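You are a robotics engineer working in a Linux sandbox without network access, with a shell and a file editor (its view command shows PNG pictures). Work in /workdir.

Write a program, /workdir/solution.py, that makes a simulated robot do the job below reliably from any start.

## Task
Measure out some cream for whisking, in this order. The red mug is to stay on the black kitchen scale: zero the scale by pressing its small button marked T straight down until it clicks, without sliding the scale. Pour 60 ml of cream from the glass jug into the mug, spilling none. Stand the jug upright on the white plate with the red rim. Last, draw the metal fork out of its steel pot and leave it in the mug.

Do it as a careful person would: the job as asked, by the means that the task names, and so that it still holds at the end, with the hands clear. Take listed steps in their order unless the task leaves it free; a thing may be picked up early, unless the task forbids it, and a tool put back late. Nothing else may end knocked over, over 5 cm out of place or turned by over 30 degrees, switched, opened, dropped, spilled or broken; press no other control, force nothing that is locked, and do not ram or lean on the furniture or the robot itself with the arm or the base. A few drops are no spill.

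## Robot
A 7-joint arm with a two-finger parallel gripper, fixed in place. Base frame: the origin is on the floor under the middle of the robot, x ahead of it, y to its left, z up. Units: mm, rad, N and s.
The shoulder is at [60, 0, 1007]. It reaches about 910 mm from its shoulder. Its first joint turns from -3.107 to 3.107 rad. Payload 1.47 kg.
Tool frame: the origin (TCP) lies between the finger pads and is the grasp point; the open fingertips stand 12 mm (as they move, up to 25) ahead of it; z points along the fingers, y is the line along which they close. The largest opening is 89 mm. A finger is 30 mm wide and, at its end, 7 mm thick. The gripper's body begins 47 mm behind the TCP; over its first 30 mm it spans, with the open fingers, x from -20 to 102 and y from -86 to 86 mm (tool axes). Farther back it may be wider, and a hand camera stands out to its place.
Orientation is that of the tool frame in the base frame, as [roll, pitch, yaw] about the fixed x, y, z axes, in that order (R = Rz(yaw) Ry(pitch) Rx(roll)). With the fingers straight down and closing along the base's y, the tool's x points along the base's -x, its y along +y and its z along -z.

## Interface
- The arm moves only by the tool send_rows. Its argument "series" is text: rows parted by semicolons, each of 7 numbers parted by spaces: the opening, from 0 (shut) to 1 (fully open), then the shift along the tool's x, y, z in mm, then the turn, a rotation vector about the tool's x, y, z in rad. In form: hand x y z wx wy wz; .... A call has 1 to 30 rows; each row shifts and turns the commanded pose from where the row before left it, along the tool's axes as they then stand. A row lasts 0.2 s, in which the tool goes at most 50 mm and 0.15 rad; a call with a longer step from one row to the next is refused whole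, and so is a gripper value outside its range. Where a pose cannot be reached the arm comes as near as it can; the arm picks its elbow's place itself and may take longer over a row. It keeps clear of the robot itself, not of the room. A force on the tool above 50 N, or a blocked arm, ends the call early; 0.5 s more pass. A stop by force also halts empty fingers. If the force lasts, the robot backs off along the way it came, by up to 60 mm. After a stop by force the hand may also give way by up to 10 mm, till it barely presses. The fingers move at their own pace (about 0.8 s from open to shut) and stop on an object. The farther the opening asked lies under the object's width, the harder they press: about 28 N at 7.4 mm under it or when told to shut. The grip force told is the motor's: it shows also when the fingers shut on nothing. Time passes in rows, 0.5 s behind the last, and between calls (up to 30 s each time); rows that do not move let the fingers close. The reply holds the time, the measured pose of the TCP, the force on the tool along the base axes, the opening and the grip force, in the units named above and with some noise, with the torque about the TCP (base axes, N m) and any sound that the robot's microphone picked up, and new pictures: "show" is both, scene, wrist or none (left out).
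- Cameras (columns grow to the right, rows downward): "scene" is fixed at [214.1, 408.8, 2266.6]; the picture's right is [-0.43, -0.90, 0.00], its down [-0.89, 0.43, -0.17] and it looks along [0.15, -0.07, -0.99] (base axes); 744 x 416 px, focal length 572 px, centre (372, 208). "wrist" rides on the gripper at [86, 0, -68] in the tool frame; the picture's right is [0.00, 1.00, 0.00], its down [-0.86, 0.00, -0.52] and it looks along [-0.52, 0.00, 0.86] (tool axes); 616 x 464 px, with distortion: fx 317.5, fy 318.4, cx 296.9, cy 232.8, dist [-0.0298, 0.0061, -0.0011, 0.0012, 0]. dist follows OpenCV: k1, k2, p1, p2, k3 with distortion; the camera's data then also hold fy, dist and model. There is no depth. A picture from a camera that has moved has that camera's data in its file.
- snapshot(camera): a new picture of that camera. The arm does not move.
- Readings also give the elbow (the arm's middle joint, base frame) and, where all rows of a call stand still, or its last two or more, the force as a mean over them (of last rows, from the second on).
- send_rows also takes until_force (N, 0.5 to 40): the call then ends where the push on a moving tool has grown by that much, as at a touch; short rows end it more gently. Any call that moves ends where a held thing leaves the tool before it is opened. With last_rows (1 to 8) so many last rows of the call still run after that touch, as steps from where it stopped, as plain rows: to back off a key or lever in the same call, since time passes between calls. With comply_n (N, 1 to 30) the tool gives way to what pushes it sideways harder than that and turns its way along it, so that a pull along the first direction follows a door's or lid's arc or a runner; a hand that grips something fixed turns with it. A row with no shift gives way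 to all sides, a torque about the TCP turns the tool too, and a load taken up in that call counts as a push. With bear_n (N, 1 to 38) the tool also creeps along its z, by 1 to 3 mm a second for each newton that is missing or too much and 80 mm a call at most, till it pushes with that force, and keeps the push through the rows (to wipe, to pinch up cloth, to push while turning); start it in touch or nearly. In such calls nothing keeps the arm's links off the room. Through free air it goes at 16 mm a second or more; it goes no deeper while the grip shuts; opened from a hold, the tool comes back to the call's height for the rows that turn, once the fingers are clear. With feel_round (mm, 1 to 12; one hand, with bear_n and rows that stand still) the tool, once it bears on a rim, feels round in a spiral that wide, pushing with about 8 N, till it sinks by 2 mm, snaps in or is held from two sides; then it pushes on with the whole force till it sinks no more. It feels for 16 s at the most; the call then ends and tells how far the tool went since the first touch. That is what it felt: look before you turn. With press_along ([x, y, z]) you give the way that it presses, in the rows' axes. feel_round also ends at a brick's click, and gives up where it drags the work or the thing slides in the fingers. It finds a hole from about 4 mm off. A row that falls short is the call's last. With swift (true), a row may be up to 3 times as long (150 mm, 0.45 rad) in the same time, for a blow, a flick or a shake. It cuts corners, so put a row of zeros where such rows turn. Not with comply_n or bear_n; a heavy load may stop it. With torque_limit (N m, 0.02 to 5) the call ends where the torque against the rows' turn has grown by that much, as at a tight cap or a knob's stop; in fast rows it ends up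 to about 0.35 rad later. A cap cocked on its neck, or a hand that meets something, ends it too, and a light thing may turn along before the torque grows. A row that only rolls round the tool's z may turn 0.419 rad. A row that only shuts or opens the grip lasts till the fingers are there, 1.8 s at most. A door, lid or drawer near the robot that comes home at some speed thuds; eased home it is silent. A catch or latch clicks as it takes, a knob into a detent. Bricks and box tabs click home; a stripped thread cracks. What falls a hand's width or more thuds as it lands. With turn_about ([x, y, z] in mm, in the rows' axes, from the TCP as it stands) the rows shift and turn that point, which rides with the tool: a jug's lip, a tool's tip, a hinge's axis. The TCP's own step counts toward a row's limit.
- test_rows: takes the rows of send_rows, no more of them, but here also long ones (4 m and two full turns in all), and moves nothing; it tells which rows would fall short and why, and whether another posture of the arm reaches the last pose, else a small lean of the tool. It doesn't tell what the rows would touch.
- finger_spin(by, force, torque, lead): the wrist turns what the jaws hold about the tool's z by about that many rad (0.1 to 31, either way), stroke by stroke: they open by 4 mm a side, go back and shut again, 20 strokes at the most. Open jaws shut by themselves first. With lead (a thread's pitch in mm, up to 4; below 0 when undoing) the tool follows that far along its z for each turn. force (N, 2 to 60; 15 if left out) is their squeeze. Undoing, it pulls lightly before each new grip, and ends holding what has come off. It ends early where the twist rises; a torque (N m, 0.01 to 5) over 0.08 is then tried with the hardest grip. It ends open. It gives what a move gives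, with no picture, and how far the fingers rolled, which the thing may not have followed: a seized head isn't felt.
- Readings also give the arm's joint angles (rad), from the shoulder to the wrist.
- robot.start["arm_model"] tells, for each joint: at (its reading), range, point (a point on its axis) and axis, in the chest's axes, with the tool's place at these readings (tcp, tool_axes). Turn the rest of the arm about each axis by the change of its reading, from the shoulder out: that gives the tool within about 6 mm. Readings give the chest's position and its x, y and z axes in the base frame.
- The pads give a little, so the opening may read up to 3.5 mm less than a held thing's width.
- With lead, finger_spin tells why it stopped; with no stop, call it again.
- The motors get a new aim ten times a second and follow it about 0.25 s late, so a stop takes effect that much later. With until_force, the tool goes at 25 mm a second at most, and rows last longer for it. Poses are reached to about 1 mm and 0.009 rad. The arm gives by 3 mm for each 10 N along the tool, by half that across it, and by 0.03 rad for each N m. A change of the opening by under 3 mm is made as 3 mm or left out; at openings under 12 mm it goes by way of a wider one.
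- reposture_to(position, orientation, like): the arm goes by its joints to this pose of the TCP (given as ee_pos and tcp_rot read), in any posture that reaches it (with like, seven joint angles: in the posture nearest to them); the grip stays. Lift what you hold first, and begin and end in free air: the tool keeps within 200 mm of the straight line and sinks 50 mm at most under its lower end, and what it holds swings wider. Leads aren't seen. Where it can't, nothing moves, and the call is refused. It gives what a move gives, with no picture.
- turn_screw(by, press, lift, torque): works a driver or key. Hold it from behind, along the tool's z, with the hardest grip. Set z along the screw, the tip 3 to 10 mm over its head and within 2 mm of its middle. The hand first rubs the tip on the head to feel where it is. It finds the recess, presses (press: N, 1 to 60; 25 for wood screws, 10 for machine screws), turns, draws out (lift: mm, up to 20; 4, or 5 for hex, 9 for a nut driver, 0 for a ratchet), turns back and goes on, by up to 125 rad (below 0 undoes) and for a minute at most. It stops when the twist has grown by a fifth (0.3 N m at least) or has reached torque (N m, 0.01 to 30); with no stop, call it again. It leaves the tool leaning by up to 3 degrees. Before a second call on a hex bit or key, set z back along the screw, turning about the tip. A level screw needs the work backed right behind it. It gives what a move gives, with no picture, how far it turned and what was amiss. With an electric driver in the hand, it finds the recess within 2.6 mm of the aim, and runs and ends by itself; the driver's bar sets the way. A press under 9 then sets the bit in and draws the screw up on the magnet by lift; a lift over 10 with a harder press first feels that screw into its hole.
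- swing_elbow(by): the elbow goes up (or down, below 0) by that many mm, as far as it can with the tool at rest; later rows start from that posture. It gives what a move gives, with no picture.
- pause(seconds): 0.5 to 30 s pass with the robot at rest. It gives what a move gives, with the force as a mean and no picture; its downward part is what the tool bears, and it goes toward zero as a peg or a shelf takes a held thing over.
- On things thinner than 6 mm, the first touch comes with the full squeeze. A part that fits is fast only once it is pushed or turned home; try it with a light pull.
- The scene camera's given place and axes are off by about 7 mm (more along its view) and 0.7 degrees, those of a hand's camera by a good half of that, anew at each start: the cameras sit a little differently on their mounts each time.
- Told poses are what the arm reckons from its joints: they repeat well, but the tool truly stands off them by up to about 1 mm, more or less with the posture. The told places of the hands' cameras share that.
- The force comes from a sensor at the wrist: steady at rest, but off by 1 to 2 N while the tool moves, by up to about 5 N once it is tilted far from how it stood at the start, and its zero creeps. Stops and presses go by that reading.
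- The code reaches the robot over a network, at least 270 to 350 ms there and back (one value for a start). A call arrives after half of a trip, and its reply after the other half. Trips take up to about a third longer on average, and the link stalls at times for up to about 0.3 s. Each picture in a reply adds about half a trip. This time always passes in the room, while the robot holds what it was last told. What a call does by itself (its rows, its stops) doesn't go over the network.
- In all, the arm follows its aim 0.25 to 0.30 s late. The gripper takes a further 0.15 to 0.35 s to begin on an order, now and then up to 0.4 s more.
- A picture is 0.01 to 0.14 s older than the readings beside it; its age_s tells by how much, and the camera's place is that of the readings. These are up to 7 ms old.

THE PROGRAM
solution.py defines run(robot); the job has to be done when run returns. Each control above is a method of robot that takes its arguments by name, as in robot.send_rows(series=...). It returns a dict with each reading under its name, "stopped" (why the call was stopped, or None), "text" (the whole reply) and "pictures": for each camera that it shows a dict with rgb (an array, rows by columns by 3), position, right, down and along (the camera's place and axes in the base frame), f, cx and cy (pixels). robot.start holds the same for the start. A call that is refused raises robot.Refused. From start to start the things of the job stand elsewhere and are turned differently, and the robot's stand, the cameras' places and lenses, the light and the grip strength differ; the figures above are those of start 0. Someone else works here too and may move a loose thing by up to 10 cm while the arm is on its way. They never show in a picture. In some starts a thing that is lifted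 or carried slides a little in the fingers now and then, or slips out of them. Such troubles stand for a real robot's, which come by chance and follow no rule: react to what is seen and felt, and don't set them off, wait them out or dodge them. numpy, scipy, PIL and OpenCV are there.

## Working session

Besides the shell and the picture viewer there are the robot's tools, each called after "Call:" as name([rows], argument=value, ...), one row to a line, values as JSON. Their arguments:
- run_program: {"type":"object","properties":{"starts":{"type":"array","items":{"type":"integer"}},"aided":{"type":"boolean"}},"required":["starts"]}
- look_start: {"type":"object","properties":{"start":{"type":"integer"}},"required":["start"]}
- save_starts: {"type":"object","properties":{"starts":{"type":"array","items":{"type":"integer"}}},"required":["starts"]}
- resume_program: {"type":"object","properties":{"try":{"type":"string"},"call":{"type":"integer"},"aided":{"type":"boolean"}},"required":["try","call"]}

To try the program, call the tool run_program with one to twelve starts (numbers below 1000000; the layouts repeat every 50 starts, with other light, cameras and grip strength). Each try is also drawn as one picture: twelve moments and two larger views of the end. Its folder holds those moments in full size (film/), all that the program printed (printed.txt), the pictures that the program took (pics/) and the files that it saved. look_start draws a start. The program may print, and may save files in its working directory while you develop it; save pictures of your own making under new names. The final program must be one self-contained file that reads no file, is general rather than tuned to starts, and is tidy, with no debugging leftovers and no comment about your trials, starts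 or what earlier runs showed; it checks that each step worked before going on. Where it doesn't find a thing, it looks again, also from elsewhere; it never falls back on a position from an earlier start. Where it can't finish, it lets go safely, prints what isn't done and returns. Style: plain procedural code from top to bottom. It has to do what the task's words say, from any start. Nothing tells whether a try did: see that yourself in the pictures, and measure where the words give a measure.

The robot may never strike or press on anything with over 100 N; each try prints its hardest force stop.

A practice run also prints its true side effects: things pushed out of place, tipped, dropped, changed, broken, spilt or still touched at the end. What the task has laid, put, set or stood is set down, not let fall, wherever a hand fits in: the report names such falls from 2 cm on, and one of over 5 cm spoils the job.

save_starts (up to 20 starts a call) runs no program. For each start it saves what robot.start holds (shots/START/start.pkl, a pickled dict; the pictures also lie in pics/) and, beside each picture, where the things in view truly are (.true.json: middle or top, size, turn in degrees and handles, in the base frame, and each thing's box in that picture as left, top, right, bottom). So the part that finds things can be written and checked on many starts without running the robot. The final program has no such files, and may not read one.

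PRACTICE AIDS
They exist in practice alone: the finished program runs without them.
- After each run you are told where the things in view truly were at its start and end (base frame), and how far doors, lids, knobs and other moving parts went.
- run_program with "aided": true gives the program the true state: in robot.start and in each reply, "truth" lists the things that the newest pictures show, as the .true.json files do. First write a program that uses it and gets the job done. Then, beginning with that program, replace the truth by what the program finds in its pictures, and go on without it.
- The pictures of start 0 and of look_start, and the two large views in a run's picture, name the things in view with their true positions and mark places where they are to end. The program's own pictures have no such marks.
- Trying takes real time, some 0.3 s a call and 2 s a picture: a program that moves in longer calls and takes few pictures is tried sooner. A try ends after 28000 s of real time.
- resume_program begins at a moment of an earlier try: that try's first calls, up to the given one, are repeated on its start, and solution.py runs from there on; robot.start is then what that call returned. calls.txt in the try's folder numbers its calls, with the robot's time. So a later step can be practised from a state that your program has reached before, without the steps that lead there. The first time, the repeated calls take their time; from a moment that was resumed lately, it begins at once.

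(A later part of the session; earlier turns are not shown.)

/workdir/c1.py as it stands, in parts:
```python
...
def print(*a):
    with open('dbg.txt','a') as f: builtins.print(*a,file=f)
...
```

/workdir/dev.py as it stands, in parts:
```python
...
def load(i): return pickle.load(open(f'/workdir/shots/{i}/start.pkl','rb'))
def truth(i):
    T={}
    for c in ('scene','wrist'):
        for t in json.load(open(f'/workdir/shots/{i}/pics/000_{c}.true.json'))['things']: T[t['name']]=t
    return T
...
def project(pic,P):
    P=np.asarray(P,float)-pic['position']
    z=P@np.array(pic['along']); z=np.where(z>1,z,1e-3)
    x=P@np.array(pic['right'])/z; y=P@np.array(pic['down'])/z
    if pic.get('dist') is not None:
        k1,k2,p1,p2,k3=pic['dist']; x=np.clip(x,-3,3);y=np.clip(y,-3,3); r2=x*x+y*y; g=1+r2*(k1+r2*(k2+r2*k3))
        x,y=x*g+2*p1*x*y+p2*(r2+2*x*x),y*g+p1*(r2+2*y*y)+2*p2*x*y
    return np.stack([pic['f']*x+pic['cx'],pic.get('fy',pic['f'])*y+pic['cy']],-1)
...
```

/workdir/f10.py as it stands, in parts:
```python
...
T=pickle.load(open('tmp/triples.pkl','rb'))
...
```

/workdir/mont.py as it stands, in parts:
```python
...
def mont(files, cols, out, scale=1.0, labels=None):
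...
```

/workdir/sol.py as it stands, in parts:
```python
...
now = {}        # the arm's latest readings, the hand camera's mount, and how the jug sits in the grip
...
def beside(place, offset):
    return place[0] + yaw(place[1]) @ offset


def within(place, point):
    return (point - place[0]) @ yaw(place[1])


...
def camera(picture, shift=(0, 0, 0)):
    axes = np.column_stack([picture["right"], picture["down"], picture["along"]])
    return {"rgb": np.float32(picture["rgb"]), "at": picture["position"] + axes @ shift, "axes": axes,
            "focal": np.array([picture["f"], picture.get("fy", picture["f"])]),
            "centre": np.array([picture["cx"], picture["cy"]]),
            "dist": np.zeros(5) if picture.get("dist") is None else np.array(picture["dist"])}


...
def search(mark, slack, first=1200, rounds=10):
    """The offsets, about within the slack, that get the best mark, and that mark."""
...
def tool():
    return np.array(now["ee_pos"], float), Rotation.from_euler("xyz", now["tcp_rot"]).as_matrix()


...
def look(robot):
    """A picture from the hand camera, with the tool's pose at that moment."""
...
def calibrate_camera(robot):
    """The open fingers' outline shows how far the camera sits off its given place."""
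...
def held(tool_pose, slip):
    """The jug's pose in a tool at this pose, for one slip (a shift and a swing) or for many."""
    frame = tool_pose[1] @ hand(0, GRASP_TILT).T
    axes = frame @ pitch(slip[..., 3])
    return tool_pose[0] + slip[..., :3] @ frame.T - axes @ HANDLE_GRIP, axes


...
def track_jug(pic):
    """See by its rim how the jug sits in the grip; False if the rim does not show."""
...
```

Call:
run_program(starts=[40,41,42,43,44,45,46,47,48,49])

```text
start 40: the program ran to its end; ended at 257 s after 161 calls; force stops 0; side effects: none; picture: runs/035_start40/film.png
truly, at the start (base frame, mm): kitchen scale tare button middle [374.0, 240.0, 889.0], slid to -0.0 (shut 0.0, open 2.0); cream jug middle [181.0, 392.0, 935.0], turned -155.0 degrees; mug middle [422.0, 365.0, 934.0], turned 45.0 degrees; dessert plate middle [568.0, 148.0, 882.0], turned 89.0 degrees; fork middle [516.0, 578.0, 964.0], turned -101.0 degrees; kitchen scale middle [396.0, 339.0, 879.0], turned -45.0 degrees
truly, at the end (base frame, mm): kitchen scale tare button middle [374.0, 240.0, 889.0], slid to -0.0 (shut 0.0, open 2.0); cream jug middle [549.0, 154.0, 943.0], turned 161.0 degrees; mug middle [422.0, 365.0, 934.0], turned 45.0 degrees; dessert plate middle [568.0, 148.0, 882.0], turned 89.0 degrees; fork middle [401.0, 324.0, 973.0], turned -107.0 degrees; kitchen scale middle [396.0, 339.0, 879.0], turned -45.0 degrees; wooden spoon middle [597.0, 478.0, 1028.0], turned 120.0 degrees; wooden spatula middle [603.0, 518.0, 1029.0], turned 65.0 degrees; utensil pot middle [587.0, 488.0, 955.0], turned -45.0 degrees; utensil pot middle [516.0, 587.0, 945.0], turned -45.0 degrees
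truly, parts that move: kitchen scale tare button slides from 0 (shut) to 2 (open) mm: -0 at the start, -0 to 1.5 on the way, -0 at the end
Poured 60 g of cream.
All done.

start 41: the program ran to its end; ended at 277 s after 173 calls; force stops 0; side effects: none; picture: runs/035_start41/film.png
truly, at the start (base frame, mm): kitchen scale tare button middle [374.0, 169.0, 889.0], slid to -0.0 (shut 0.0, open 2.0); cream jug middle [170.0, 340.0, 935.0], turned -89.0 degrees; mug middle [422.0, 295.0, 934.0], turned 45.0 degrees; dessert plate middle [611.0, 138.0, 882.0], turned 143.0 degrees; fork middle [516.0, 507.0, 964.0], turned -101.0 degrees; kitchen scale middle [396.0, 269.0, 879.0], turned -45.0 degrees
truly, at the end (base frame, mm): kitchen scale tare button middle [374.0, 169.0, 889.0], slid to -0.0 (shut 0.0, open 2.0); cream jug middle [591.0, 141.0, 943.0], turned 175.0 degrees; mug middle [422.0, 295.0, 934.0], turned 45.0 degrees; dessert plate middle [611.0, 138.0, 882.0], turned 143.0 degrees; fork middle [400.0, 254.0, 973.0], turned -107.0 degrees; kitchen scale middle [396.0, 269.0, 879.0], turned -45.0 degrees; wooden spoon middle [597.0, 407.0, 1028.0], turned 120.0 degrees; wooden spatula middle [603.0, 447.0, 1029.0], turned 65.0 degrees; utensil pot middle [587.0, 417.0, 955.0], turned -45.0 degrees; utensil pot middle [519.0, 516.0, 945.0], turned -48.0 degrees
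truly, parts that move: kitchen scale tare button slides from 0 (shut) to 2 (open) mm: -0 at the start, -0 to 1.5 on the way, -0 at the end
Poured 60 g of cream.
All done.

start 42: the program ran to its end; ended at 258 s after 161 calls; force stops 0; side effects: none; picture: runs/035_start42/film.png
truly, at the start (base frame, mm): kitchen scale tare button middle [374.0, 240.0, 889.0], slid to -0.0 (shut 0.0, open 2.0); cream jug middle [125.0, 458.0, 935.0], turned 56.0 degrees; mug middle [422.0, 365.0, 934.0], turned 45.0 degrees; dessert plate middle [484.0, 104.0, 882.0], turned 117.0 degrees; fork middle [516.0, 578.0, 964.0], turned -101.0 degrees; kitchen scale middle [396.0, 339.0, 879.0], turned -45.0 degrees; wooden spoon middle [597.0, 478.0, 1028.0], turned -16.0 degrees; wooden spatula middle [603.0, 518.0, 1029.0], turned 65.0 degrees; utensil pot middle [587.0, 488.0, 955.0], turned -45.0 degrees
truly, at the end (base frame, mm): kitchen scale tare button middle [374.0, 240.0, 889.0], slid to -0.0 (shut 0.0, open 2.0); cream jug middle [464.0, 120.0, 943.0], turned 145.0 degrees; mug middle [422.0, 365.0, 934.0], turned 45.0 degrees; dessert plate middle [484.0, 104.0, 882.0], turned 117.0 degrees; fork middle [399.0, 324.0, 973.0], turned -108.0 degrees; kitchen scale middle [396.0, 339.0, 879.0], turned -45.0 degrees; wooden spoon middle [597.0, 478.0, 1028.0], turned 120.0 degrees; wooden spatula middle [603.0, 518.0, 1029.0], turned 65.0 degrees; utensil pot middle [587.0, 488.0, 955.0], turned -45.0 degrees; utensil pot middle [516.0, 587.0, 945.0], turned -45.0 degrees
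truly, parts that move: kitchen scale tare button slides from 0 (shut) to 2 (open) mm: -0 at the start, -0 to 1.4 on the way, -0 at the end
Poured 61 g of cream.
All done.

start 43: the program ran to its end; ended at 278 s after 180 calls; force stops 0; side effects: none; picture: runs/035_start43/film.png
truly, at the start (base frame, mm): kitchen scale tare button middle [445.0, 240.0, 889.0], slid to -0.0 (shut 0.0, open 2.0); cream jug middle [277.0, 450.0, 935.0], turned 140.0 degrees; mug middle [493.0, 365.0, 934.0], turned 45.0 degrees; dessert plate middle [615.0, 124.0, 882.0], turned 4.0 degrees; fork middle [586.0, 578.0, 964.0], turned -101.0 degrees; kitchen scale middle [467.0, 339.0, 879.0], turned -45.0 degrees
truly, at the end (base frame, mm): kitchen scale tare button middle [445.0, 240.0, 889.0], slid to -0.0 (shut 0.0, open 2.0); cream jug middle [596.0, 132.0, 943.0], turned 154.0 degrees; mug middle [493.0, 365.0, 934.0], turned 45.0 degrees; dessert plate middle [615.0, 124.0, 882.0], turned 4.0 degrees; fork middle [470.0, 324.0, 973.0], turned -107.0 degrees; kitchen scale middle [467.0, 339.0, 879.0], turned -45.0 degrees; wooden spoon middle [668.0, 478.0, 1028.0], turned 120.0 degrees; utensil pot middle [658.0, 488.0, 955.0], turned -45.0 degrees; wooden spatula middle [673.0, 518.0, 1029.0], turned 65.0 degrees; utensil pot middle [587.0, 587.0, 945.0], turned -45.0 degrees
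truly, parts that move: kitchen scale tare button slides from 0 (shut) to 2 (open) mm: -0 at the start, -0 to 1.3 on the way, -0 at the end
Poured 60 g of cream.
All done.

start 44: the program ran to its end; ended at 283 s after 171 calls; force stops 0; side effects: none; picture: runs/035_start44/film.png
truly, at the start (base frame, mm): kitchen scale tare button middle [374.0, 240.0, 889.0], slid to -0.0 (shut 0.0, open 2.0); cream jug middle [166.0, 413.0, 935.0], turned -165.0 degrees; mug middle [422.0, 365.0, 934.0], turned 45.0 degrees; dessert plate middle [668.0, 222.0, 882.0], turned 82.0 degrees; fork middle [516.0, 578.0, 964.0], turned -101.0 degrees; kitchen scale middle [396.0, 339.0, 879.0], turned -45.0 degrees
truly, at the end (base frame, mm): kitchen scale tare button middle [374.0, 240.0, 889.0], slid to -0.0 (shut 0.0, open 2.0); cream jug middle [643.0, 225.0, 943.0], turned 176.0 degrees; mug middle [422.0, 365.0, 934.0], turned 45.0 degrees; dessert plate middle [668.0, 222.0, 882.0], turned 82.0 degrees; fork middle [401.0, 324.0, 973.0], turned -107.0 degrees; kitchen scale middle [396.0, 339.0, 879.0], turned -45.0 degrees; wooden spoon middle [597.0, 478.0, 1028.0], turned 120.0 degrees; wooden spatula middle [603.0, 518.0, 1029.0], turned 65.0 degrees; utensil pot middle [587.0, 488.0, 955.0], turned -45.0 degrees; utensil pot middle [516.0, 587.0, 945.0], turned -45.0 degrees
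truly, parts that move: kitchen scale tare button slides from 0 (shut) to 2 (open) mm: -0 at the start, -0 to 1.4 on the way, -0 at the end
Poured 60 g of cream.
All done.

start 45: the program ran to its end; ended at 285 s after 180 calls; force stops 0; side effects: none; picture: runs/035_start45/film.png
truly, at the start (base frame, mm): kitchen scale tare button middle [409.0, 275.0, 889.0], slid to -0.0 (shut 0.0, open 2.0); cream jug middle [200.0, 494.0, 935.0], turned 22.0 degrees; mug middle [458.0, 401.0, 934.0], turned 45.0 degrees; dessert plate middle [643.0, 295.0, 882.0], turned -135.0 degrees; fork middle [551.0, 613.0, 964.0], turned -101.0 degrees; kitchen scale middle [431.0, 375.0, 879.0], turned -45.0 degrees
truly, at the end (base frame, mm): kitchen scale tare button middle [409.0, 275.0, 889.0], slid to -0.0 (shut 0.0, open 2.0); cream jug middle [621.0, 295.0, 943.0], turned -177.0 degrees; mug middle [458.0, 402.0, 934.0], turned 45.0 degrees; dessert plate middle [643.0, 295.0, 882.0], turned -135.0 degrees; fork middle [435.0, 361.0, 973.0], turned -109.0 degrees; kitchen scale middle [431.0, 375.0, 879.0], turned -45.0 degrees; wooden spoon middle [633.0, 513.0, 1028.0], turned 120.0 degrees; wooden spatula middle [638.0, 553.0, 1029.0], turned 65.0 degrees; utensil pot middle [622.0, 523.0, 955.0], turned -45.0 degrees; utensil pot middle [552.0, 622.0, 945.0], turned -45.0 degrees
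truly, parts that move: kitchen scale tare button slides from 0 (shut) to 2 (open) mm: -0 at the start, -0 to 1.5 on the way, -0 at the end
Poured 60 g of cream.
All done.

start 46: the program ran to its end; ended at 273 s after 178 calls; force stops 0; side effects: none; picture: runs/035_start46/film.png
truly, at the start (base frame, mm): kitchen scale tare button middle [339.0, 204.0, 889.0], slid to -0.0 (shut 0.0, open 2.0); cream jug middle [282.0, 557.0, 935.0], turned -105.0 degrees; mug middle [387.0, 330.0, 934.0], turned 45.0 degrees; dessert plate middle [615.0, 173.0, 882.0], turned -137.0 degrees; fork middle [480.0, 543.0, 964.0], turned -101.0 degrees; kitchen scale middle [361.0, 304.0, 879.0], turned -45.0 degrees
truly, at the end (base frame, mm): kitchen scale tare button middle [339.0, 204.0, 889.0], slid to -0.0 (shut 0.0, open 2.0); cream jug middle [592.0, 174.0, 943.0], turned 175.0 degrees; mug middle [387.0, 331.0, 934.0], turned 45.0 degrees; dessert plate middle [615.0, 173.0, 882.0], turned -137.0 degrees; fork middle [367.0, 289.0, 973.0], turned -107.0 degrees; kitchen scale middle [361.0, 304.0, 879.0], turned -45.0 degrees; wooden spoon middle [562.0, 443.0, 1028.0], turned 120.0 degrees; utensil pot middle [552.0, 453.0, 955.0], turned -45.0 degrees; wooden spatula middle [567.0, 483.0, 1029.0], turned 65.0 degrees; utensil pot middle [482.0, 551.0, 945.0], turned -47.0 degrees
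truly, parts that move: kitchen scale tare button slides from 0 (shut) to 2 (open) mm: -0 at the start, -0 to 1.4 on the way, -0 at the end
Poured 60 g of cream.
All done.

start 47: the program ran to its end; ended at 254 s after 175 calls; force stops 0; side effects: none; picture: runs/035_start47/film.png
truly, at the start (base frame, mm): kitchen scale tare button middle [339.0, 204.0, 889.0], slid to -0.0 (shut 0.0, open 2.0); cream jug middle [95.0, 416.0, 935.0], turned 121.0 degrees; mug middle [387.0, 330.0, 934.0], turned 45.0 degrees; dessert plate middle [517.0, 56.0, 882.0], turned 43.0 degrees; fork middle [480.0, 543.0, 964.0], turned -101.0 degrees; kitchen scale middle [361.0, 304.0, 879.0], turned -45.0 degrees
truly, at the end (base frame, mm): kitchen scale tare button middle [339.0, 204.0, 889.0], slid to -0.0 (shut 0.0, open 2.0); cream jug middle [498.0, 66.0, 943.0], turned 149.0 degrees; mug middle [387.0, 330.0, 934.0], turned 45.0 degrees; dessert plate middle [517.0, 56.0, 882.0], turned 43.0 degrees; fork middle [365.0, 288.0, 973.0], turned -107.0 degrees; kitchen scale middle [361.0, 304.0, 879.0], turned -45.0 degrees; wooden spoon middle [562.0, 442.0, 1028.0], turned 120.0 degrees; wooden spatula middle [567.0, 482.0, 1029.0], turned 65.0 degrees; utensil pot middle [552.0, 452.0, 955.0], turned -45.0 degrees; utensil pot middle [481.0, 551.0, 945.0], turned -45.0 degrees
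truly, parts that move: kitchen scale tare button slides from 0 (shut) to 2 (open) mm: -0 at the start, -0 to 1.4 on the way, -0 at the end
Poured 60 g of cream.
All done.

start 48: the program ran to its end; ended at 324 s after 200 calls; force stops 0; side effects: none; picture: runs/035_start48/film.png
truly, at the start (base frame, mm): kitchen scale tare button middle [339.0, 275.0, 889.0], slid to -0.0 (shut 0.0, open 2.0); cream jug middle [157.0, 510.0, 935.0], turned 97.0 degrees; mug middle [387.0, 401.0, 934.0], turned 45.0 degrees; dessert plate middle [491.0, 99.0, 882.0], turned 148.0 degrees; fork middle [480.0, 613.0, 964.0], turned -101.0 degrees; kitchen scale middle [361.0, 375.0, 879.0], turned -45.0 degrees; wooden spoon middle [562.0, 513.0, 1028.0], turned -16.0 degrees
truly, at the end (base frame, mm): kitchen scale tare button middle [339.0, 275.0, 889.0], slid to -0.0 (shut 0.0, open 2.0); cream jug middle [449.0, 130.0, 951.0], turned 140.0 degrees; mug middle [387.0, 401.0, 934.0], turned 45.0 degrees; dessert plate middle [491.0, 98.0, 882.0], turned 148.0 degrees; fork middle [364.0, 359.0, 973.0], turned -108.0 degrees; kitchen scale middle [361.0, 375.0, 879.0], turned -45.0 degrees; wooden spoon middle [562.0, 513.0, 1028.0], turned 121.0 degrees; wooden spatula middle [567.0, 553.0, 1029.0], turned 65.0 degrees; utensil pot middle [552.0, 523.0, 955.0], turned -45.0 degrees; utensil pot middle [481.0, 621.0, 945.0], turned -46.0 degrees
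truly, parts that move: kitchen scale tare button slides from 0 (shut) to 2 (open) mm: -0 at the start, -0 to 1.4 on the way, -0 at the end; fridge door turns from 0 (shut) to 110 (open) degrees: 0 at the start, 0 to 0 on the way, 0 at the end
Poured 60 g of cream.
While trying to put the fork in the mug: the fork was badly held and is back in its pot.
All done.

start 49: the program ran to its end; ended at 268 s after 169 calls; force stops 0; side effects: none; picture: runs/035_start49/film.png
truly, at the start (base frame, mm): kitchen scale tare button middle [374.0, 169.0, 889.0], slid to -0.0 (shut 0.0, open 2.0); cream jug middle [307.0, 511.0, 935.0], turned -161.0 degrees; mug middle [422.0, 295.0, 934.0], turned 45.0 degrees; dessert plate middle [632.0, 218.0, 882.0], turned -45.0 degrees; fork middle [516.0, 507.0, 964.0], turned -101.0 degrees; kitchen scale middle [396.0, 269.0, 879.0], turned -45.0 degrees; wooden spoon middle [597.0, 407.0, 1028.0], turned -16.0 degrees
truly, at the end (base frame, mm): kitchen scale tare button middle [374.0, 169.0, 889.0], slid to -0.0 (shut 0.0, open 2.0); cream jug middle [611.0, 214.0, 943.0], turned -172.0 degrees; mug middle [422.0, 295.0, 934.0], turned 45.0 degrees; dessert plate middle [632.0, 218.0, 882.0], turned -45.0 degrees; fork middle [399.0, 253.0, 973.0], turned -108.0 degrees; kitchen scale middle [396.0, 269.0, 879.0], turned -45.0 degrees; wooden spoon middle [597.0, 407.0, 1028.0], turned 120.0 degrees; wooden spatula middle [603.0, 447.0, 1029.0], turned 65.0 degrees; utensil pot middle [587.0, 417.0, 955.0], turned -45.0 degrees; utensil pot middle [516.0, 516.0, 945.0], turned -45.0 degrees
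truly, parts that move: kitchen scale tare button slides from 0 (shut) to 2 (open) mm: -0 at the start, -0 to 1.4 on the way, -0 at the end
Poured 61 g of cream.
All done.
```

View /workdir/runs/035_start48/film.png

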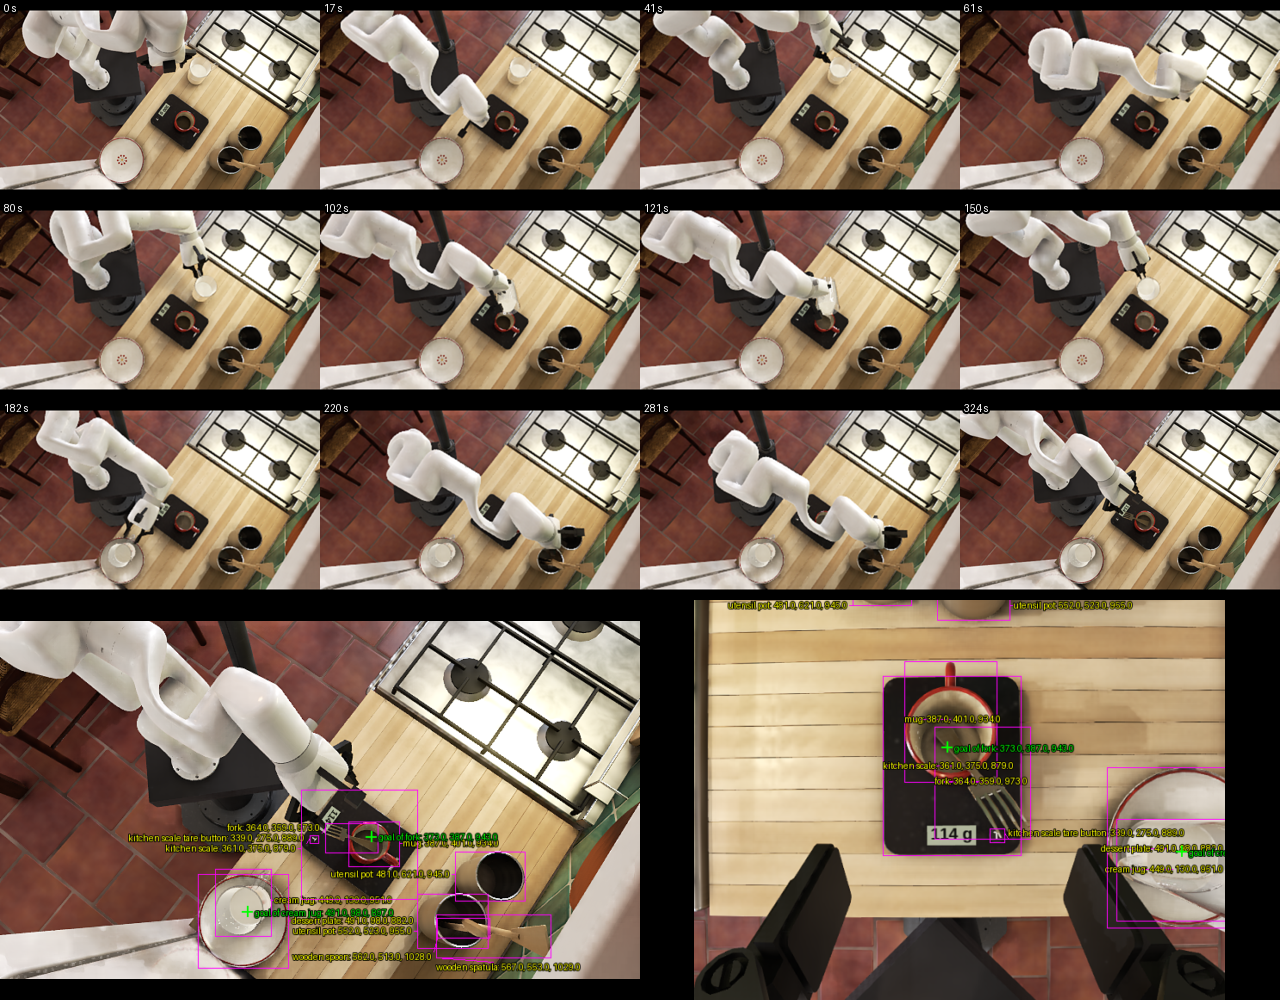

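```bash
cd /workdir && ls runs/035_start48/pics | grep png | tr '\n' ' '; echo; sed -n '105,175p' runs/035_start48/calls.txt | cut -c1-170
```

```text
000_scene.png 000_wrist.png 004_wrist.png 005_wrist.png 007_wrist.png 010_wrist.png 014_wrist.png 020_wrist.png 024_wrist.png 026_wrist.png 029_wrist.png 032_wrist.png 035_wrist.png 037_wrist.png 039_wrist.png 042_wrist.png 054_wrist.png 058_wrist.png 060_wrist.png 064_wrist.png 066_wrist.png 068_wrist.png 075_wrist.png 078_wrist.png 080_wrist.png 082_wrist.png 085_wrist.png 087_wrist.png 089_wrist.png 092_wrist.png 094_wrist.png 096_wrist.png 099_wrist.png 101_wrist.png 103_wrist.png 105_wrist.png 108_wrist.png 110_wrist.png 112_wrist.png 114_wrist.png 117_wrist.png 119_wrist.png 121_wrist.png 123_wrist.png 126_wrist.png 128_wrist.png 130_wrist.png 132_wrist.png 134_wrist.png 137_wrist.png 139_wrist.png 142_wrist.png 143_wrist.png 147_wrist.png 150_wrist.png 153_wrist.png 155_wrist.png 162_wrist.png 163_wrist.png 168_wrist.png 170_wrist.png 171_wrist.png 174_wrist.png 177_wrist.png 179_wrist.png 181_wrist.png 188_wrist.png 199_wrist.png 201_wrist.png 202_wrist.png 205_wrist.png 208_wrist.png 210_wrist.png 212_wrist.png 219_wrist.png 221_wrist.png 224_wrist.png 233_wrist.png 235_wrist.png 236_wrist.png 
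105 136.8 s send_rows
106 137.1 s snapshot
107 138.5 s send_rows
108 138.8 s snapshot
109 140.2 s send_rows
110 140.4 s snapshot
111 141.8 s send_rows
112 142.1 s snapshot
113 143.5 s send_rows
114 143.8 s snapshot
115 146.3 s send_rows
116 146.6 s snapshot
117 150.0 s send_rows
118 150.3 s snapshot
119 150.9 s snapshot
120 158.0 s send_rows
121 160.0 s send_rows
122 160.2 s snapshot
123 161.8 s send_rows
124 163.3 s send_rows
125 163.6 s snapshot
126 171.2 s send_rows
127 171.5 s snapshot
128 173.2 s send_rows
129 173.5 s snapshot
130 178.3 s send_rows
131 180.2 s send_rows
132 182.4 s send_rows
133 184.0 s send_rows
134 185.9 s send_rows
135 186.2 s snapshot
136 186.8 s snapshot
137 188.5 s send_rows
138 191.2 s reposture_to
139 193.7 s send_rows
140 193.9 s snapshot
141 196.5 s send_rows
142 196.8 s snapshot
143 197.5 s snapshot
144 198.9 s send_rows
145 200.4 s reposture_to
146 200.7 s snapshot
147 205.7 s send_rows
148 206.0 s snapshot
149 208.6 s send_rows
150 208.9 s snapshot
151 210.9 s send_rows
152 211.3 s snapshot
153 220.3 s send_rows
154 223.2 s send_rows
155 225.4 s send_rows
156 227.1 s send_rows
157 229.3 s send_rows
158 229.6 s snapshot
159 234.8 s send_rows
160 238.6 s send_rows
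161 240.6 s send_rows
162 242.7 s send_rows
163 244.3 s send_rows
164 245.9 s send_rows
165 247.9 s reposture_to
166 250.4 s send_rows
167 250.7 s snapshot
168 253.9 s send_rows
169 254.2 s snapshot
170 254.8 s snapshot
171 256.1 s send_rows
172 257.5 s reposture_to
173 257.8 s snapshot
174 264.7 s send_rows
175 265.0 s snapshot
```

```bash
cd /workdir && python - <<'E'
from mont import mont
d='runs/035_start48/pics/'
ns=['143','147','150','153','155','162','163','168','233']
mont([d+n+'_wrist.png' for n in ns],3,'tmp/m.png',0.8,ns)
E
ls runs/035_start48; cat runs/035_start48/pics/155_wrist.json; cat mont.py
```

```text
calls.txt
film
film.png
pics
printed.txt
solution.py
{"position": [508.1, 83.8, 1150.6], "right": [-0.6199, -0.7847, 0.0023], "down": [-0.7835, 0.619, -0.054], "along": [0.0409, -0.0352, -0.9985], "f": 317.5, "cx": 296.9, "cy": 232.8, "fy": 318.4, "dist": [-0.0298, 0.0061, -0.0011, 0.0012, 0], "model": "radial", "age_s": 0.101}import sys, cv2, numpy as np
def mont(files, cols, out, scale=1.0, labels=None):
    ims=[cv2.imread(f) if isinstance(f,str) else f for f in files]
    ims=[cv2.resize(i,None,fx=scale,fy=scale,interpolation=cv2.INTER_AREA if scale<1 else cv2.INTER_CUBIC) for i in ims]
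    h=max(i.shape[0] for i in ims); w=max(i.shape[1] for i in ims)
    rows=(len(ims)+cols-1)//cols
    M=np.zeros((rows*h,cols*w,3),np.uint8)
    for k,i in enumerate(ims):
        r,c=divmod(k,cols); M[r*h:r*h+i.shape[0],c*w:c*w+i.shape[1]]=i
        if labels: cv2.putText(M,str(labels[k]),(c*w+4,r*h+18),0,0.6,(0,255,0),2)
    cv2.imwrite(out,M)
if __name__=='__main__':
    mont(sys.argv[4:],int(sys.argv[2]),sys.argv[1],float(sys.argv[3]),[f.split('/')[-1][:12] for f in sys.argv[4:]])
```

View /workdir/tmp/m.png

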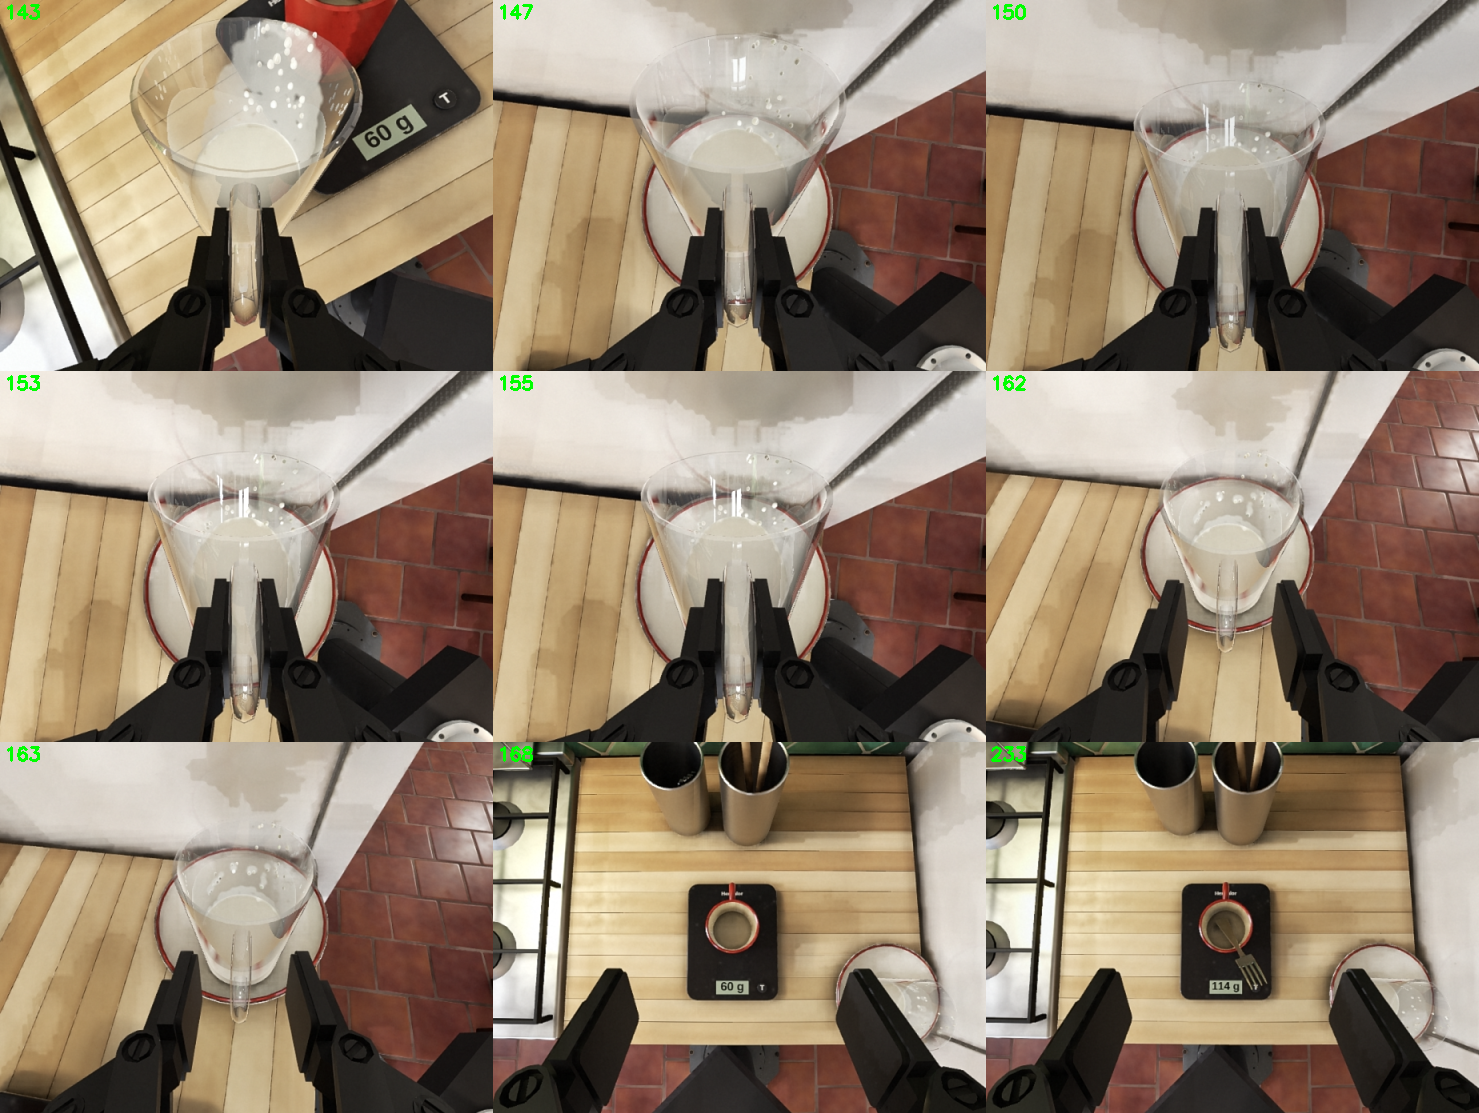

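```bash
cd /workdir && cat dev.py | head -60; python - <<'E'
import json,cv2,numpy as np,sol as S
from scipy.spatial.transform import Rotation
d='runs/035_start48/pics/'
def P(n):
    j=json.load(open(d+n+'_wrist.json')); j={k:(np.array(v) if isinstance(v,list) else v) for k,v in j.items()}
    j['rgb']=cv2.imread(d+n+'_wrist.png')[...,::-1]; return j
import dev
st=dev.load(0)
S.now.update(st,camera_shift=np.zeros(3),slip=np.zeros(4))
point,axes=S.tool(); w=S.camera(st['pictures']['wrist'])
S.now.update(camera_at=(w['at']-point)@axes,camera_axes=axes.T@w['axes'])
class R:
    def snapshot(s,camera): return {'pictures':{'wrist':P(s.n)}}
r=R(); r.n='005'; S.now['gripper_width']=88.6; S.calibrate_camera(r); print(S.now['camera_shift'])
S.now['gripper_width']=11.6
scale=(np.array([361,375,870.]),-45*S.DEG)
for n in ['066','068','075','078','139','142','143','147','150','153','155']:
    r.n=n; pic=S.look(r); ok=S.track_jug(pic); foot,ax=S.held(pic['tool'],S.now['slip'])
    print(n,ok,np.round(S.now['slip']/[1,1,1,S.DEG],1),'tcpK',S.within(scale,pic['tool'][0]).round(),'tilt %.0f'%np.degrees(np.arcsin(-ax[2,0])),'toeK',S.within(scale,foot+39*ax[:,0]).round(),'lipK',S.within(scale,foot+ax@[46,0,130]).round())
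r.n='168'; pic=S.look(r); im=pic['rgb'][...,::-1].astype(np.uint8).copy()
im=cv2.resize(im,None,fx=2,fy=2,interpolation=cv2.INTER_CUBIC)
for u in (380,400,420):
    pts=S.project(pic,np.array([S.beside(scale,[u,v,0]) for v in range(-170,400,30)]))
    for p in pts: cv2.circle(im,(int(2*p[0]),int(2*p[1])),2,(0,255,0) if u==400 else (255,0,0),-1)
cv2.imwrite('tmp/m.png',im[:,600:])
E
```

```text
import json,pickle,numpy as np,cv2,os
def load(i): return pickle.load(open(f'/workdir/shots/{i}/start.pkl','rb'))
def truth(i):
    T={}
    for c in ('scene','wrist'):
        for t in json.load(open(f'/workdir/shots/{i}/pics/000_{c}.true.json'))['things']: T[t['name']]=t
    return T
def kframe(T):
    s=T['kitchen scale']; a=np.radians(s['yaw'])
    R=np.array([[np.cos(a),-np.sin(a),0],[np.sin(a),np.cos(a),0],[0,0,1]])
    return np.array([s['centre'][0],s['centre'][1],0.]),R
def project(pic,P):
    P=np.asarray(P,float)-pic['position']
    z=P@np.array(pic['along']); z=np.where(z>1,z,1e-3)
    x=P@np.array(pic['right'])/z; y=P@np.array(pic['down'])/z
    if pic.get('dist') is not None:
        k1,k2,p1,p2,k3=pic['dist']; x=np.clip(x,-3,3);y=np.clip(y,-3,3); r2=x*x+y*y; g=1+r2*(k1+r2*(k2+r2*k3))
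        x,y=x*g+2*p1*x*y+p2*(r2+2*x*x),y*g+p1*(r2+2*y*y)+2*p2*x*y
    return np.stack([pic['f']*x+pic['cx'],pic.get('fy',pic['f'])*y+pic['cy']],-1)
def rect(pic,o,eu,ev,ur,vr,step):
    u=np.arange(ur[0],ur[1],step); v=np.arange(vr[1],vr[0],-step)
    P=o+u[None,:,None]*eu+v[:,None,None]*ev
    q=project(pic,P).astype(np.float32)
    return cv2.remap(np.ascontiguousarray(pic['rgb'][...,::-1]),q[...,0],q[...,1],cv2.INTER_CUBIC)
def loadpic(path):
    p=json.load(open(path[:-4]+'.json'))
    for k in ('position','right','down','along'): p[k]=np.array(p[k])
    p['rgb']=cv2.imread(path)[...,::-1].copy(); return p
import glob
def runlog(d):
    L=json.load(open(d+'/log.json')); F=sorted(glob.glob(d+'/pics/*_wrist.png'))[1:]
    assert len(L)==len(F),(d,len(L),len(F))
    for l,f in zip(L,F): l['file']=f
    return L
[-2.43242451  4.65043151  5.2389586 ]
066 True [ 0.2 -0.2 -0.3 -0.1] tcpK [-205.  -58.  128.] tilt 0 toeK [-145.   35.   28.] lipK [-141.   42.  158.]
068 True [ 0.3 -0.2 -0.5 -0.3] tcpK [-205.  -59.  189.] tilt -0 toeK [-146.   36.   90.] lipK [-142.   41.  220.]
075 True [ 0.4 -0.3 -1.1  4.5] tcpK [-76. -71. 205.] tilt 44 toeK [-118.  -37.   65.] lipK [-33.  26. 142.]
078 True [ 0.5 -0.5 -1.3  4.5] tcpK [-74. -70. 207.] tilt 45 toeK [-119.  -38.   67.] lipK [-33.  26. 141.]
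139 True [ 0.3 -0.7 -1.   4.6] tcpK [-69. -68. 211.] tilt 48 toeK [-124.  -41.   74.] lipK [-33.  25. 139.]
142 True [ 0.8 -0.8 -2.2  4. ] tcpK [-144. -115.  160.] tilt 22 toeK [-130.  -46.   27.] lipK [-85.  -8. 143.]
143 True [ 0.8 -0.8 -2.1  4. ] tcpK [-144. -115.  160.] tilt 22 toeK [-130.  -46.   27.] lipK [-85.  -8. 143.]
147 True [ 1.9 -0.4 -3.6  8.5] tcpK [ 262. -105.  181.] tilt 29 toeK [313. -98.  37.] lipK [381. -89. 147.]
150 True [-0.3 -0.2  0.7 24. ] tcpK [ 276. -105.  179.] tilt 45 toeK [ 287. -104.   31.] lipK [382. -93. 119.]
153 True [-0.1 -0.2  0.6 24. ] tcpK [ 276. -106.  178.] tilt 45 toeK [ 287. -105.   30.] lipK [382. -94. 117.]
155 True [-0.3 -0.2  0.8 24. ] tcpK [ 276. -106.  176.] tilt 45 toeK [ 286. -106.   28.] lipK [382. -94. 115.]
```

View /workdir/tmp/m.png

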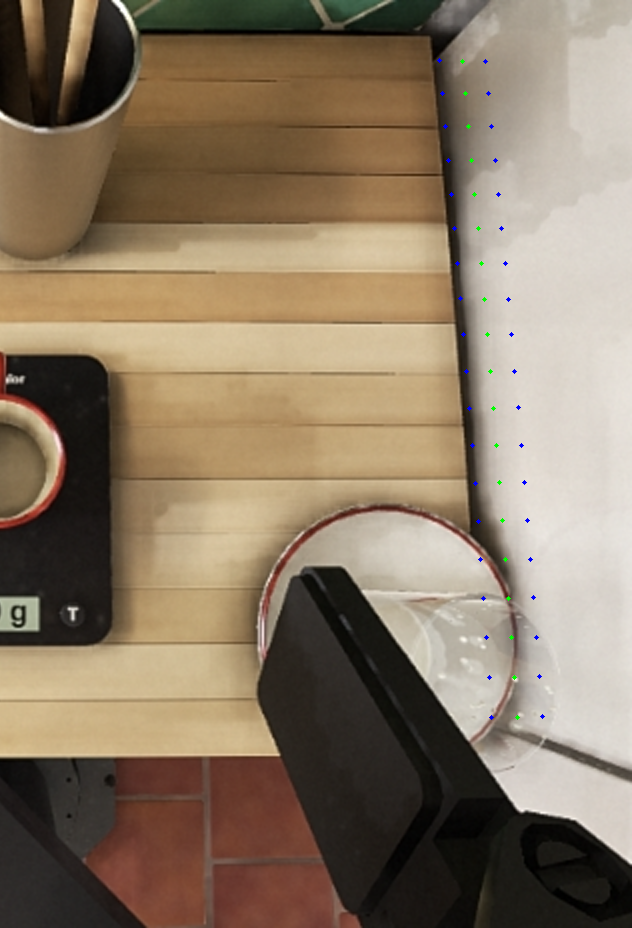

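```bash
cd /workdir && cat > st48.py <<'E'
import glob,re,sys,numpy as np
rows=[]
for d in sorted(sum([glob.glob('runs/%s_*'%b) for b in sys.argv[1:]],[])):
    try: L=open(d+'/dbg.txt').read().splitlines()
    except: continue
    sc=None; out=None; last=None
    for l in L:
        m=re.search(r'survey_scale.*-> \(\(\[([-\d., ]+)\],([-\d.]+)\)',l)
        if m: sc=np.array(eval(m[1])),float(m[2])
        m=re.search(r'track_jug.*slip \[([-\d., ]+)\]',l)
        if m:
            last=eval(m[1])
            if out is not None: out.append('%.0f/%.0f'%(last[3],last[2]))
        if 'carry_way' in l and out is None and last: out=['%.0f/%.0f |'%(last[3],last[2])]
        m=re.search(r'find_plate.*-> \[([-\d., ]+)\]',l)
        if m: pl=np.array(eval(m[1]))
        m=re.search(r'face_handle.*-> \(\[([-\d., ]+)\]',l)
        if m: jg=np.array(eval(m[1]))
        if 'let_go' in l: out=None
        if re.match(r' *stand_jug_on_plate',l) and out:
            c,s=np.cos(sc[1]),np.sin(sc[1]); e=pl-sc[0]
            print(d[5:],'u%.0f v%.0f'%(e[0]*c+e[1]*s,-e[0]*s+e[1]*c),' '.join(out),'off %.0f'%np.linalg.norm((jg-pl)[:2]),'!!' if '!!' in l else ''); out=None
E
python st48.py 025 027 030 031 034; grep -h -i "plate" shots/0/pics/000_scene.true.json | head -0; python - <<'E'
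import dev
print(dev.truth(0)['dessert plate']); print(dev.truth(0)['cream jug'])
E
```

```text
025_start0 u240 v76 -0/0 | -1/-1 -0/-0 off 3 
025_start1 u226 v113 0/-1 | 0/-2 0/-1 off 5 
025_start19 u254 v20 0/-1 | 0/-1 0/-0 off 5 
025_start2 u273 v77 -0/0 | 3/-0 3/-0 off 12 
025_start20 u203 v-3 -0/0 | -1/-0 -0/-0 off 3 
025_start21 u260 v-43 -1/-1 | -0/1 -0/1 off 4 
025_start22 u230 v-117 3/-4 | 4/-3 4/-3 off 7 
025_start23 u224 v117 -0/1 | -0/1 -0/1 off 1 
025_start24 u277 v117 -0/0 | 3/-1 3/-1 off 11 
025_start25 u236 v134 2/-2 | 3/-3 3/-2 off 2 
025_start26 u255 v55 7/-2 | 10/-3 10/-4 off 6 
027_start14 u247 v-33 3/-2 | 9/-6 11/-3 off 17 
027_start25 u236 v134 2/-1 | 5/-2 5/-1 off 5 
027_start26 u255 v56 -0/0 | 4/-0 4/-1 off 6 
027_start27 u273 v13 2/-0 | 2/1 2/0 off 3 
027_start28 u228 v-110 -0/-1 | 6/-2 6/-2 off 12 
027_start29 u230 v66 -0/-0 | -1/-2 -1/-2 off 4 
027_start3 u226 v-71 1/2 | 7/-3 9/1 off 16 
027_start30 u277 v-95 1/0 | 8/-5 9/-3 off 18 
027_start31 u242 v-87 1/1 | 2/2 2/2 off 8 
027_start32 u248 v-99 2/1 | 2/2 2/2 off 2 
027_start33 u248 v-67 1/0 | 1/1 1/1 off 3 
027_start4 u267 v-25 0/0 | 0/1 0/0 off 3 
030_start55 u275 v4 -0/0 | -0/0 0/0 off 1 
030_start56 u277 v116 1/2 | 4/0 4/0 off 3 
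030_start57 u245 v-22 0/-1 | 0/-2 0/-2 off 1 
030_start58 u284 v-41 0/0 | 1/1 1/0 off 452 !!
030_start64 u248 v-32 0/0 | 1/1 0/-0 off 4 
030_start81 u241 v-84 -3/-9 | 1/-1 2/1 off 3 
030_start84 u212 v-62 -0/0 | -0/-0 -1/-1 off 4 
030_start85 u246 v70 6/-1 | 9/-2 9/-2 off 2 
030_start86 u247 v-68 -0/1 | -0/0 -0/-0 off 1 
030_start87 u255 v14 -0/1 | -1/0 -0/1 off 1 
030_start88 u268 v-58 0/-0 | 0/-0 -0/-1 off 2 
030_start89 u212 v-14 1/2 | 0/1 1/1 off 4 
031_start10 u283 v-102 -0/-0 | 0/0 0/0 off 1 
031_start12 u218 v31 -0/-0 | -0/-0 1/2 off 397 !!
031_start13 u250 v16 -0/0 | 4/-1 3/-2 off 2 
031_start15 u264 v128 0/2 | 0/2 0/2 off 2 
031_start17 u236 v-67 -0/1 | 0/1 0/1 off 2 
031_start3 u228 v-70 1/2 | 6/0 6/0 off 415 !!
031_start34 u212 v-60 1/0 | 6/-2 6/-1 off 388 !!
031_start35 u246 v70 -0/1 | -0/1 -0/1 off 1 
031_start36 u245 v-69 -0/0 | 1/2 1/2 off 4 
031_start5 u274 v7 -0/-0 | 3/-1 4/-0 off 1 
031_start8 u284 v-37 4/1 | 4/1 4/1 off 459 !!
031_start9 u216 v-99 -0/1 | -0/1 0/2 off 0 
034_start100 u239 v77 0/-1 | 4/-4 4/-4 off 1 
034_start102 u271 v78 -1/-1 | -1/0 -0/0 off 3 
034_start109 u214 v-95 -0/-0 | 0/0 0/1 off 2 
034_start111 u272 v-43 4/-0 | 8/-0 8/0 off 1 
034_start112 u218 v34 -0/0 | -0/0 -0/0 off 1 
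034_start117 u235 v-68 2/-3 | 5/-3 9/-5 off 8 
034_start118 u278 v-50 0/1 | 0/1 0/0 off 2 
034_start120 u200 v-2 0/0 | 5/-1 5/-1 off 2 
034_start122 u228 v-116 2/-1 | 8/0 8/0 off 2 
034_start126 u255 v56 6/-2 | off 428 !!
034_start128 u228 v-111 -1/1 | -1/0 -1/0 off 2 
034_start133 u247 v-67 -0/-0 | 0/0 0/0 off 3 
{'name': 'dessert plate', 'centre': [621.0, 225.0, 882.0], 'size': [196.0, 186.0, 25.0], 'yaw': -1.0, 'tilt': 0, 'foot_top_z': [870.0, 895.0], 'box': [315, 237, 415, 315]}
{'name': 'cream jug', 'centre': [313.0, 547.0, 935.0], 'size': [141.0, 96.0, 130.0], 'yaw': -37.0, 'tilt': 0, 'foot_top_z': [870.0, 1000.0], 'box': [575, 69, 621, 167]}
```

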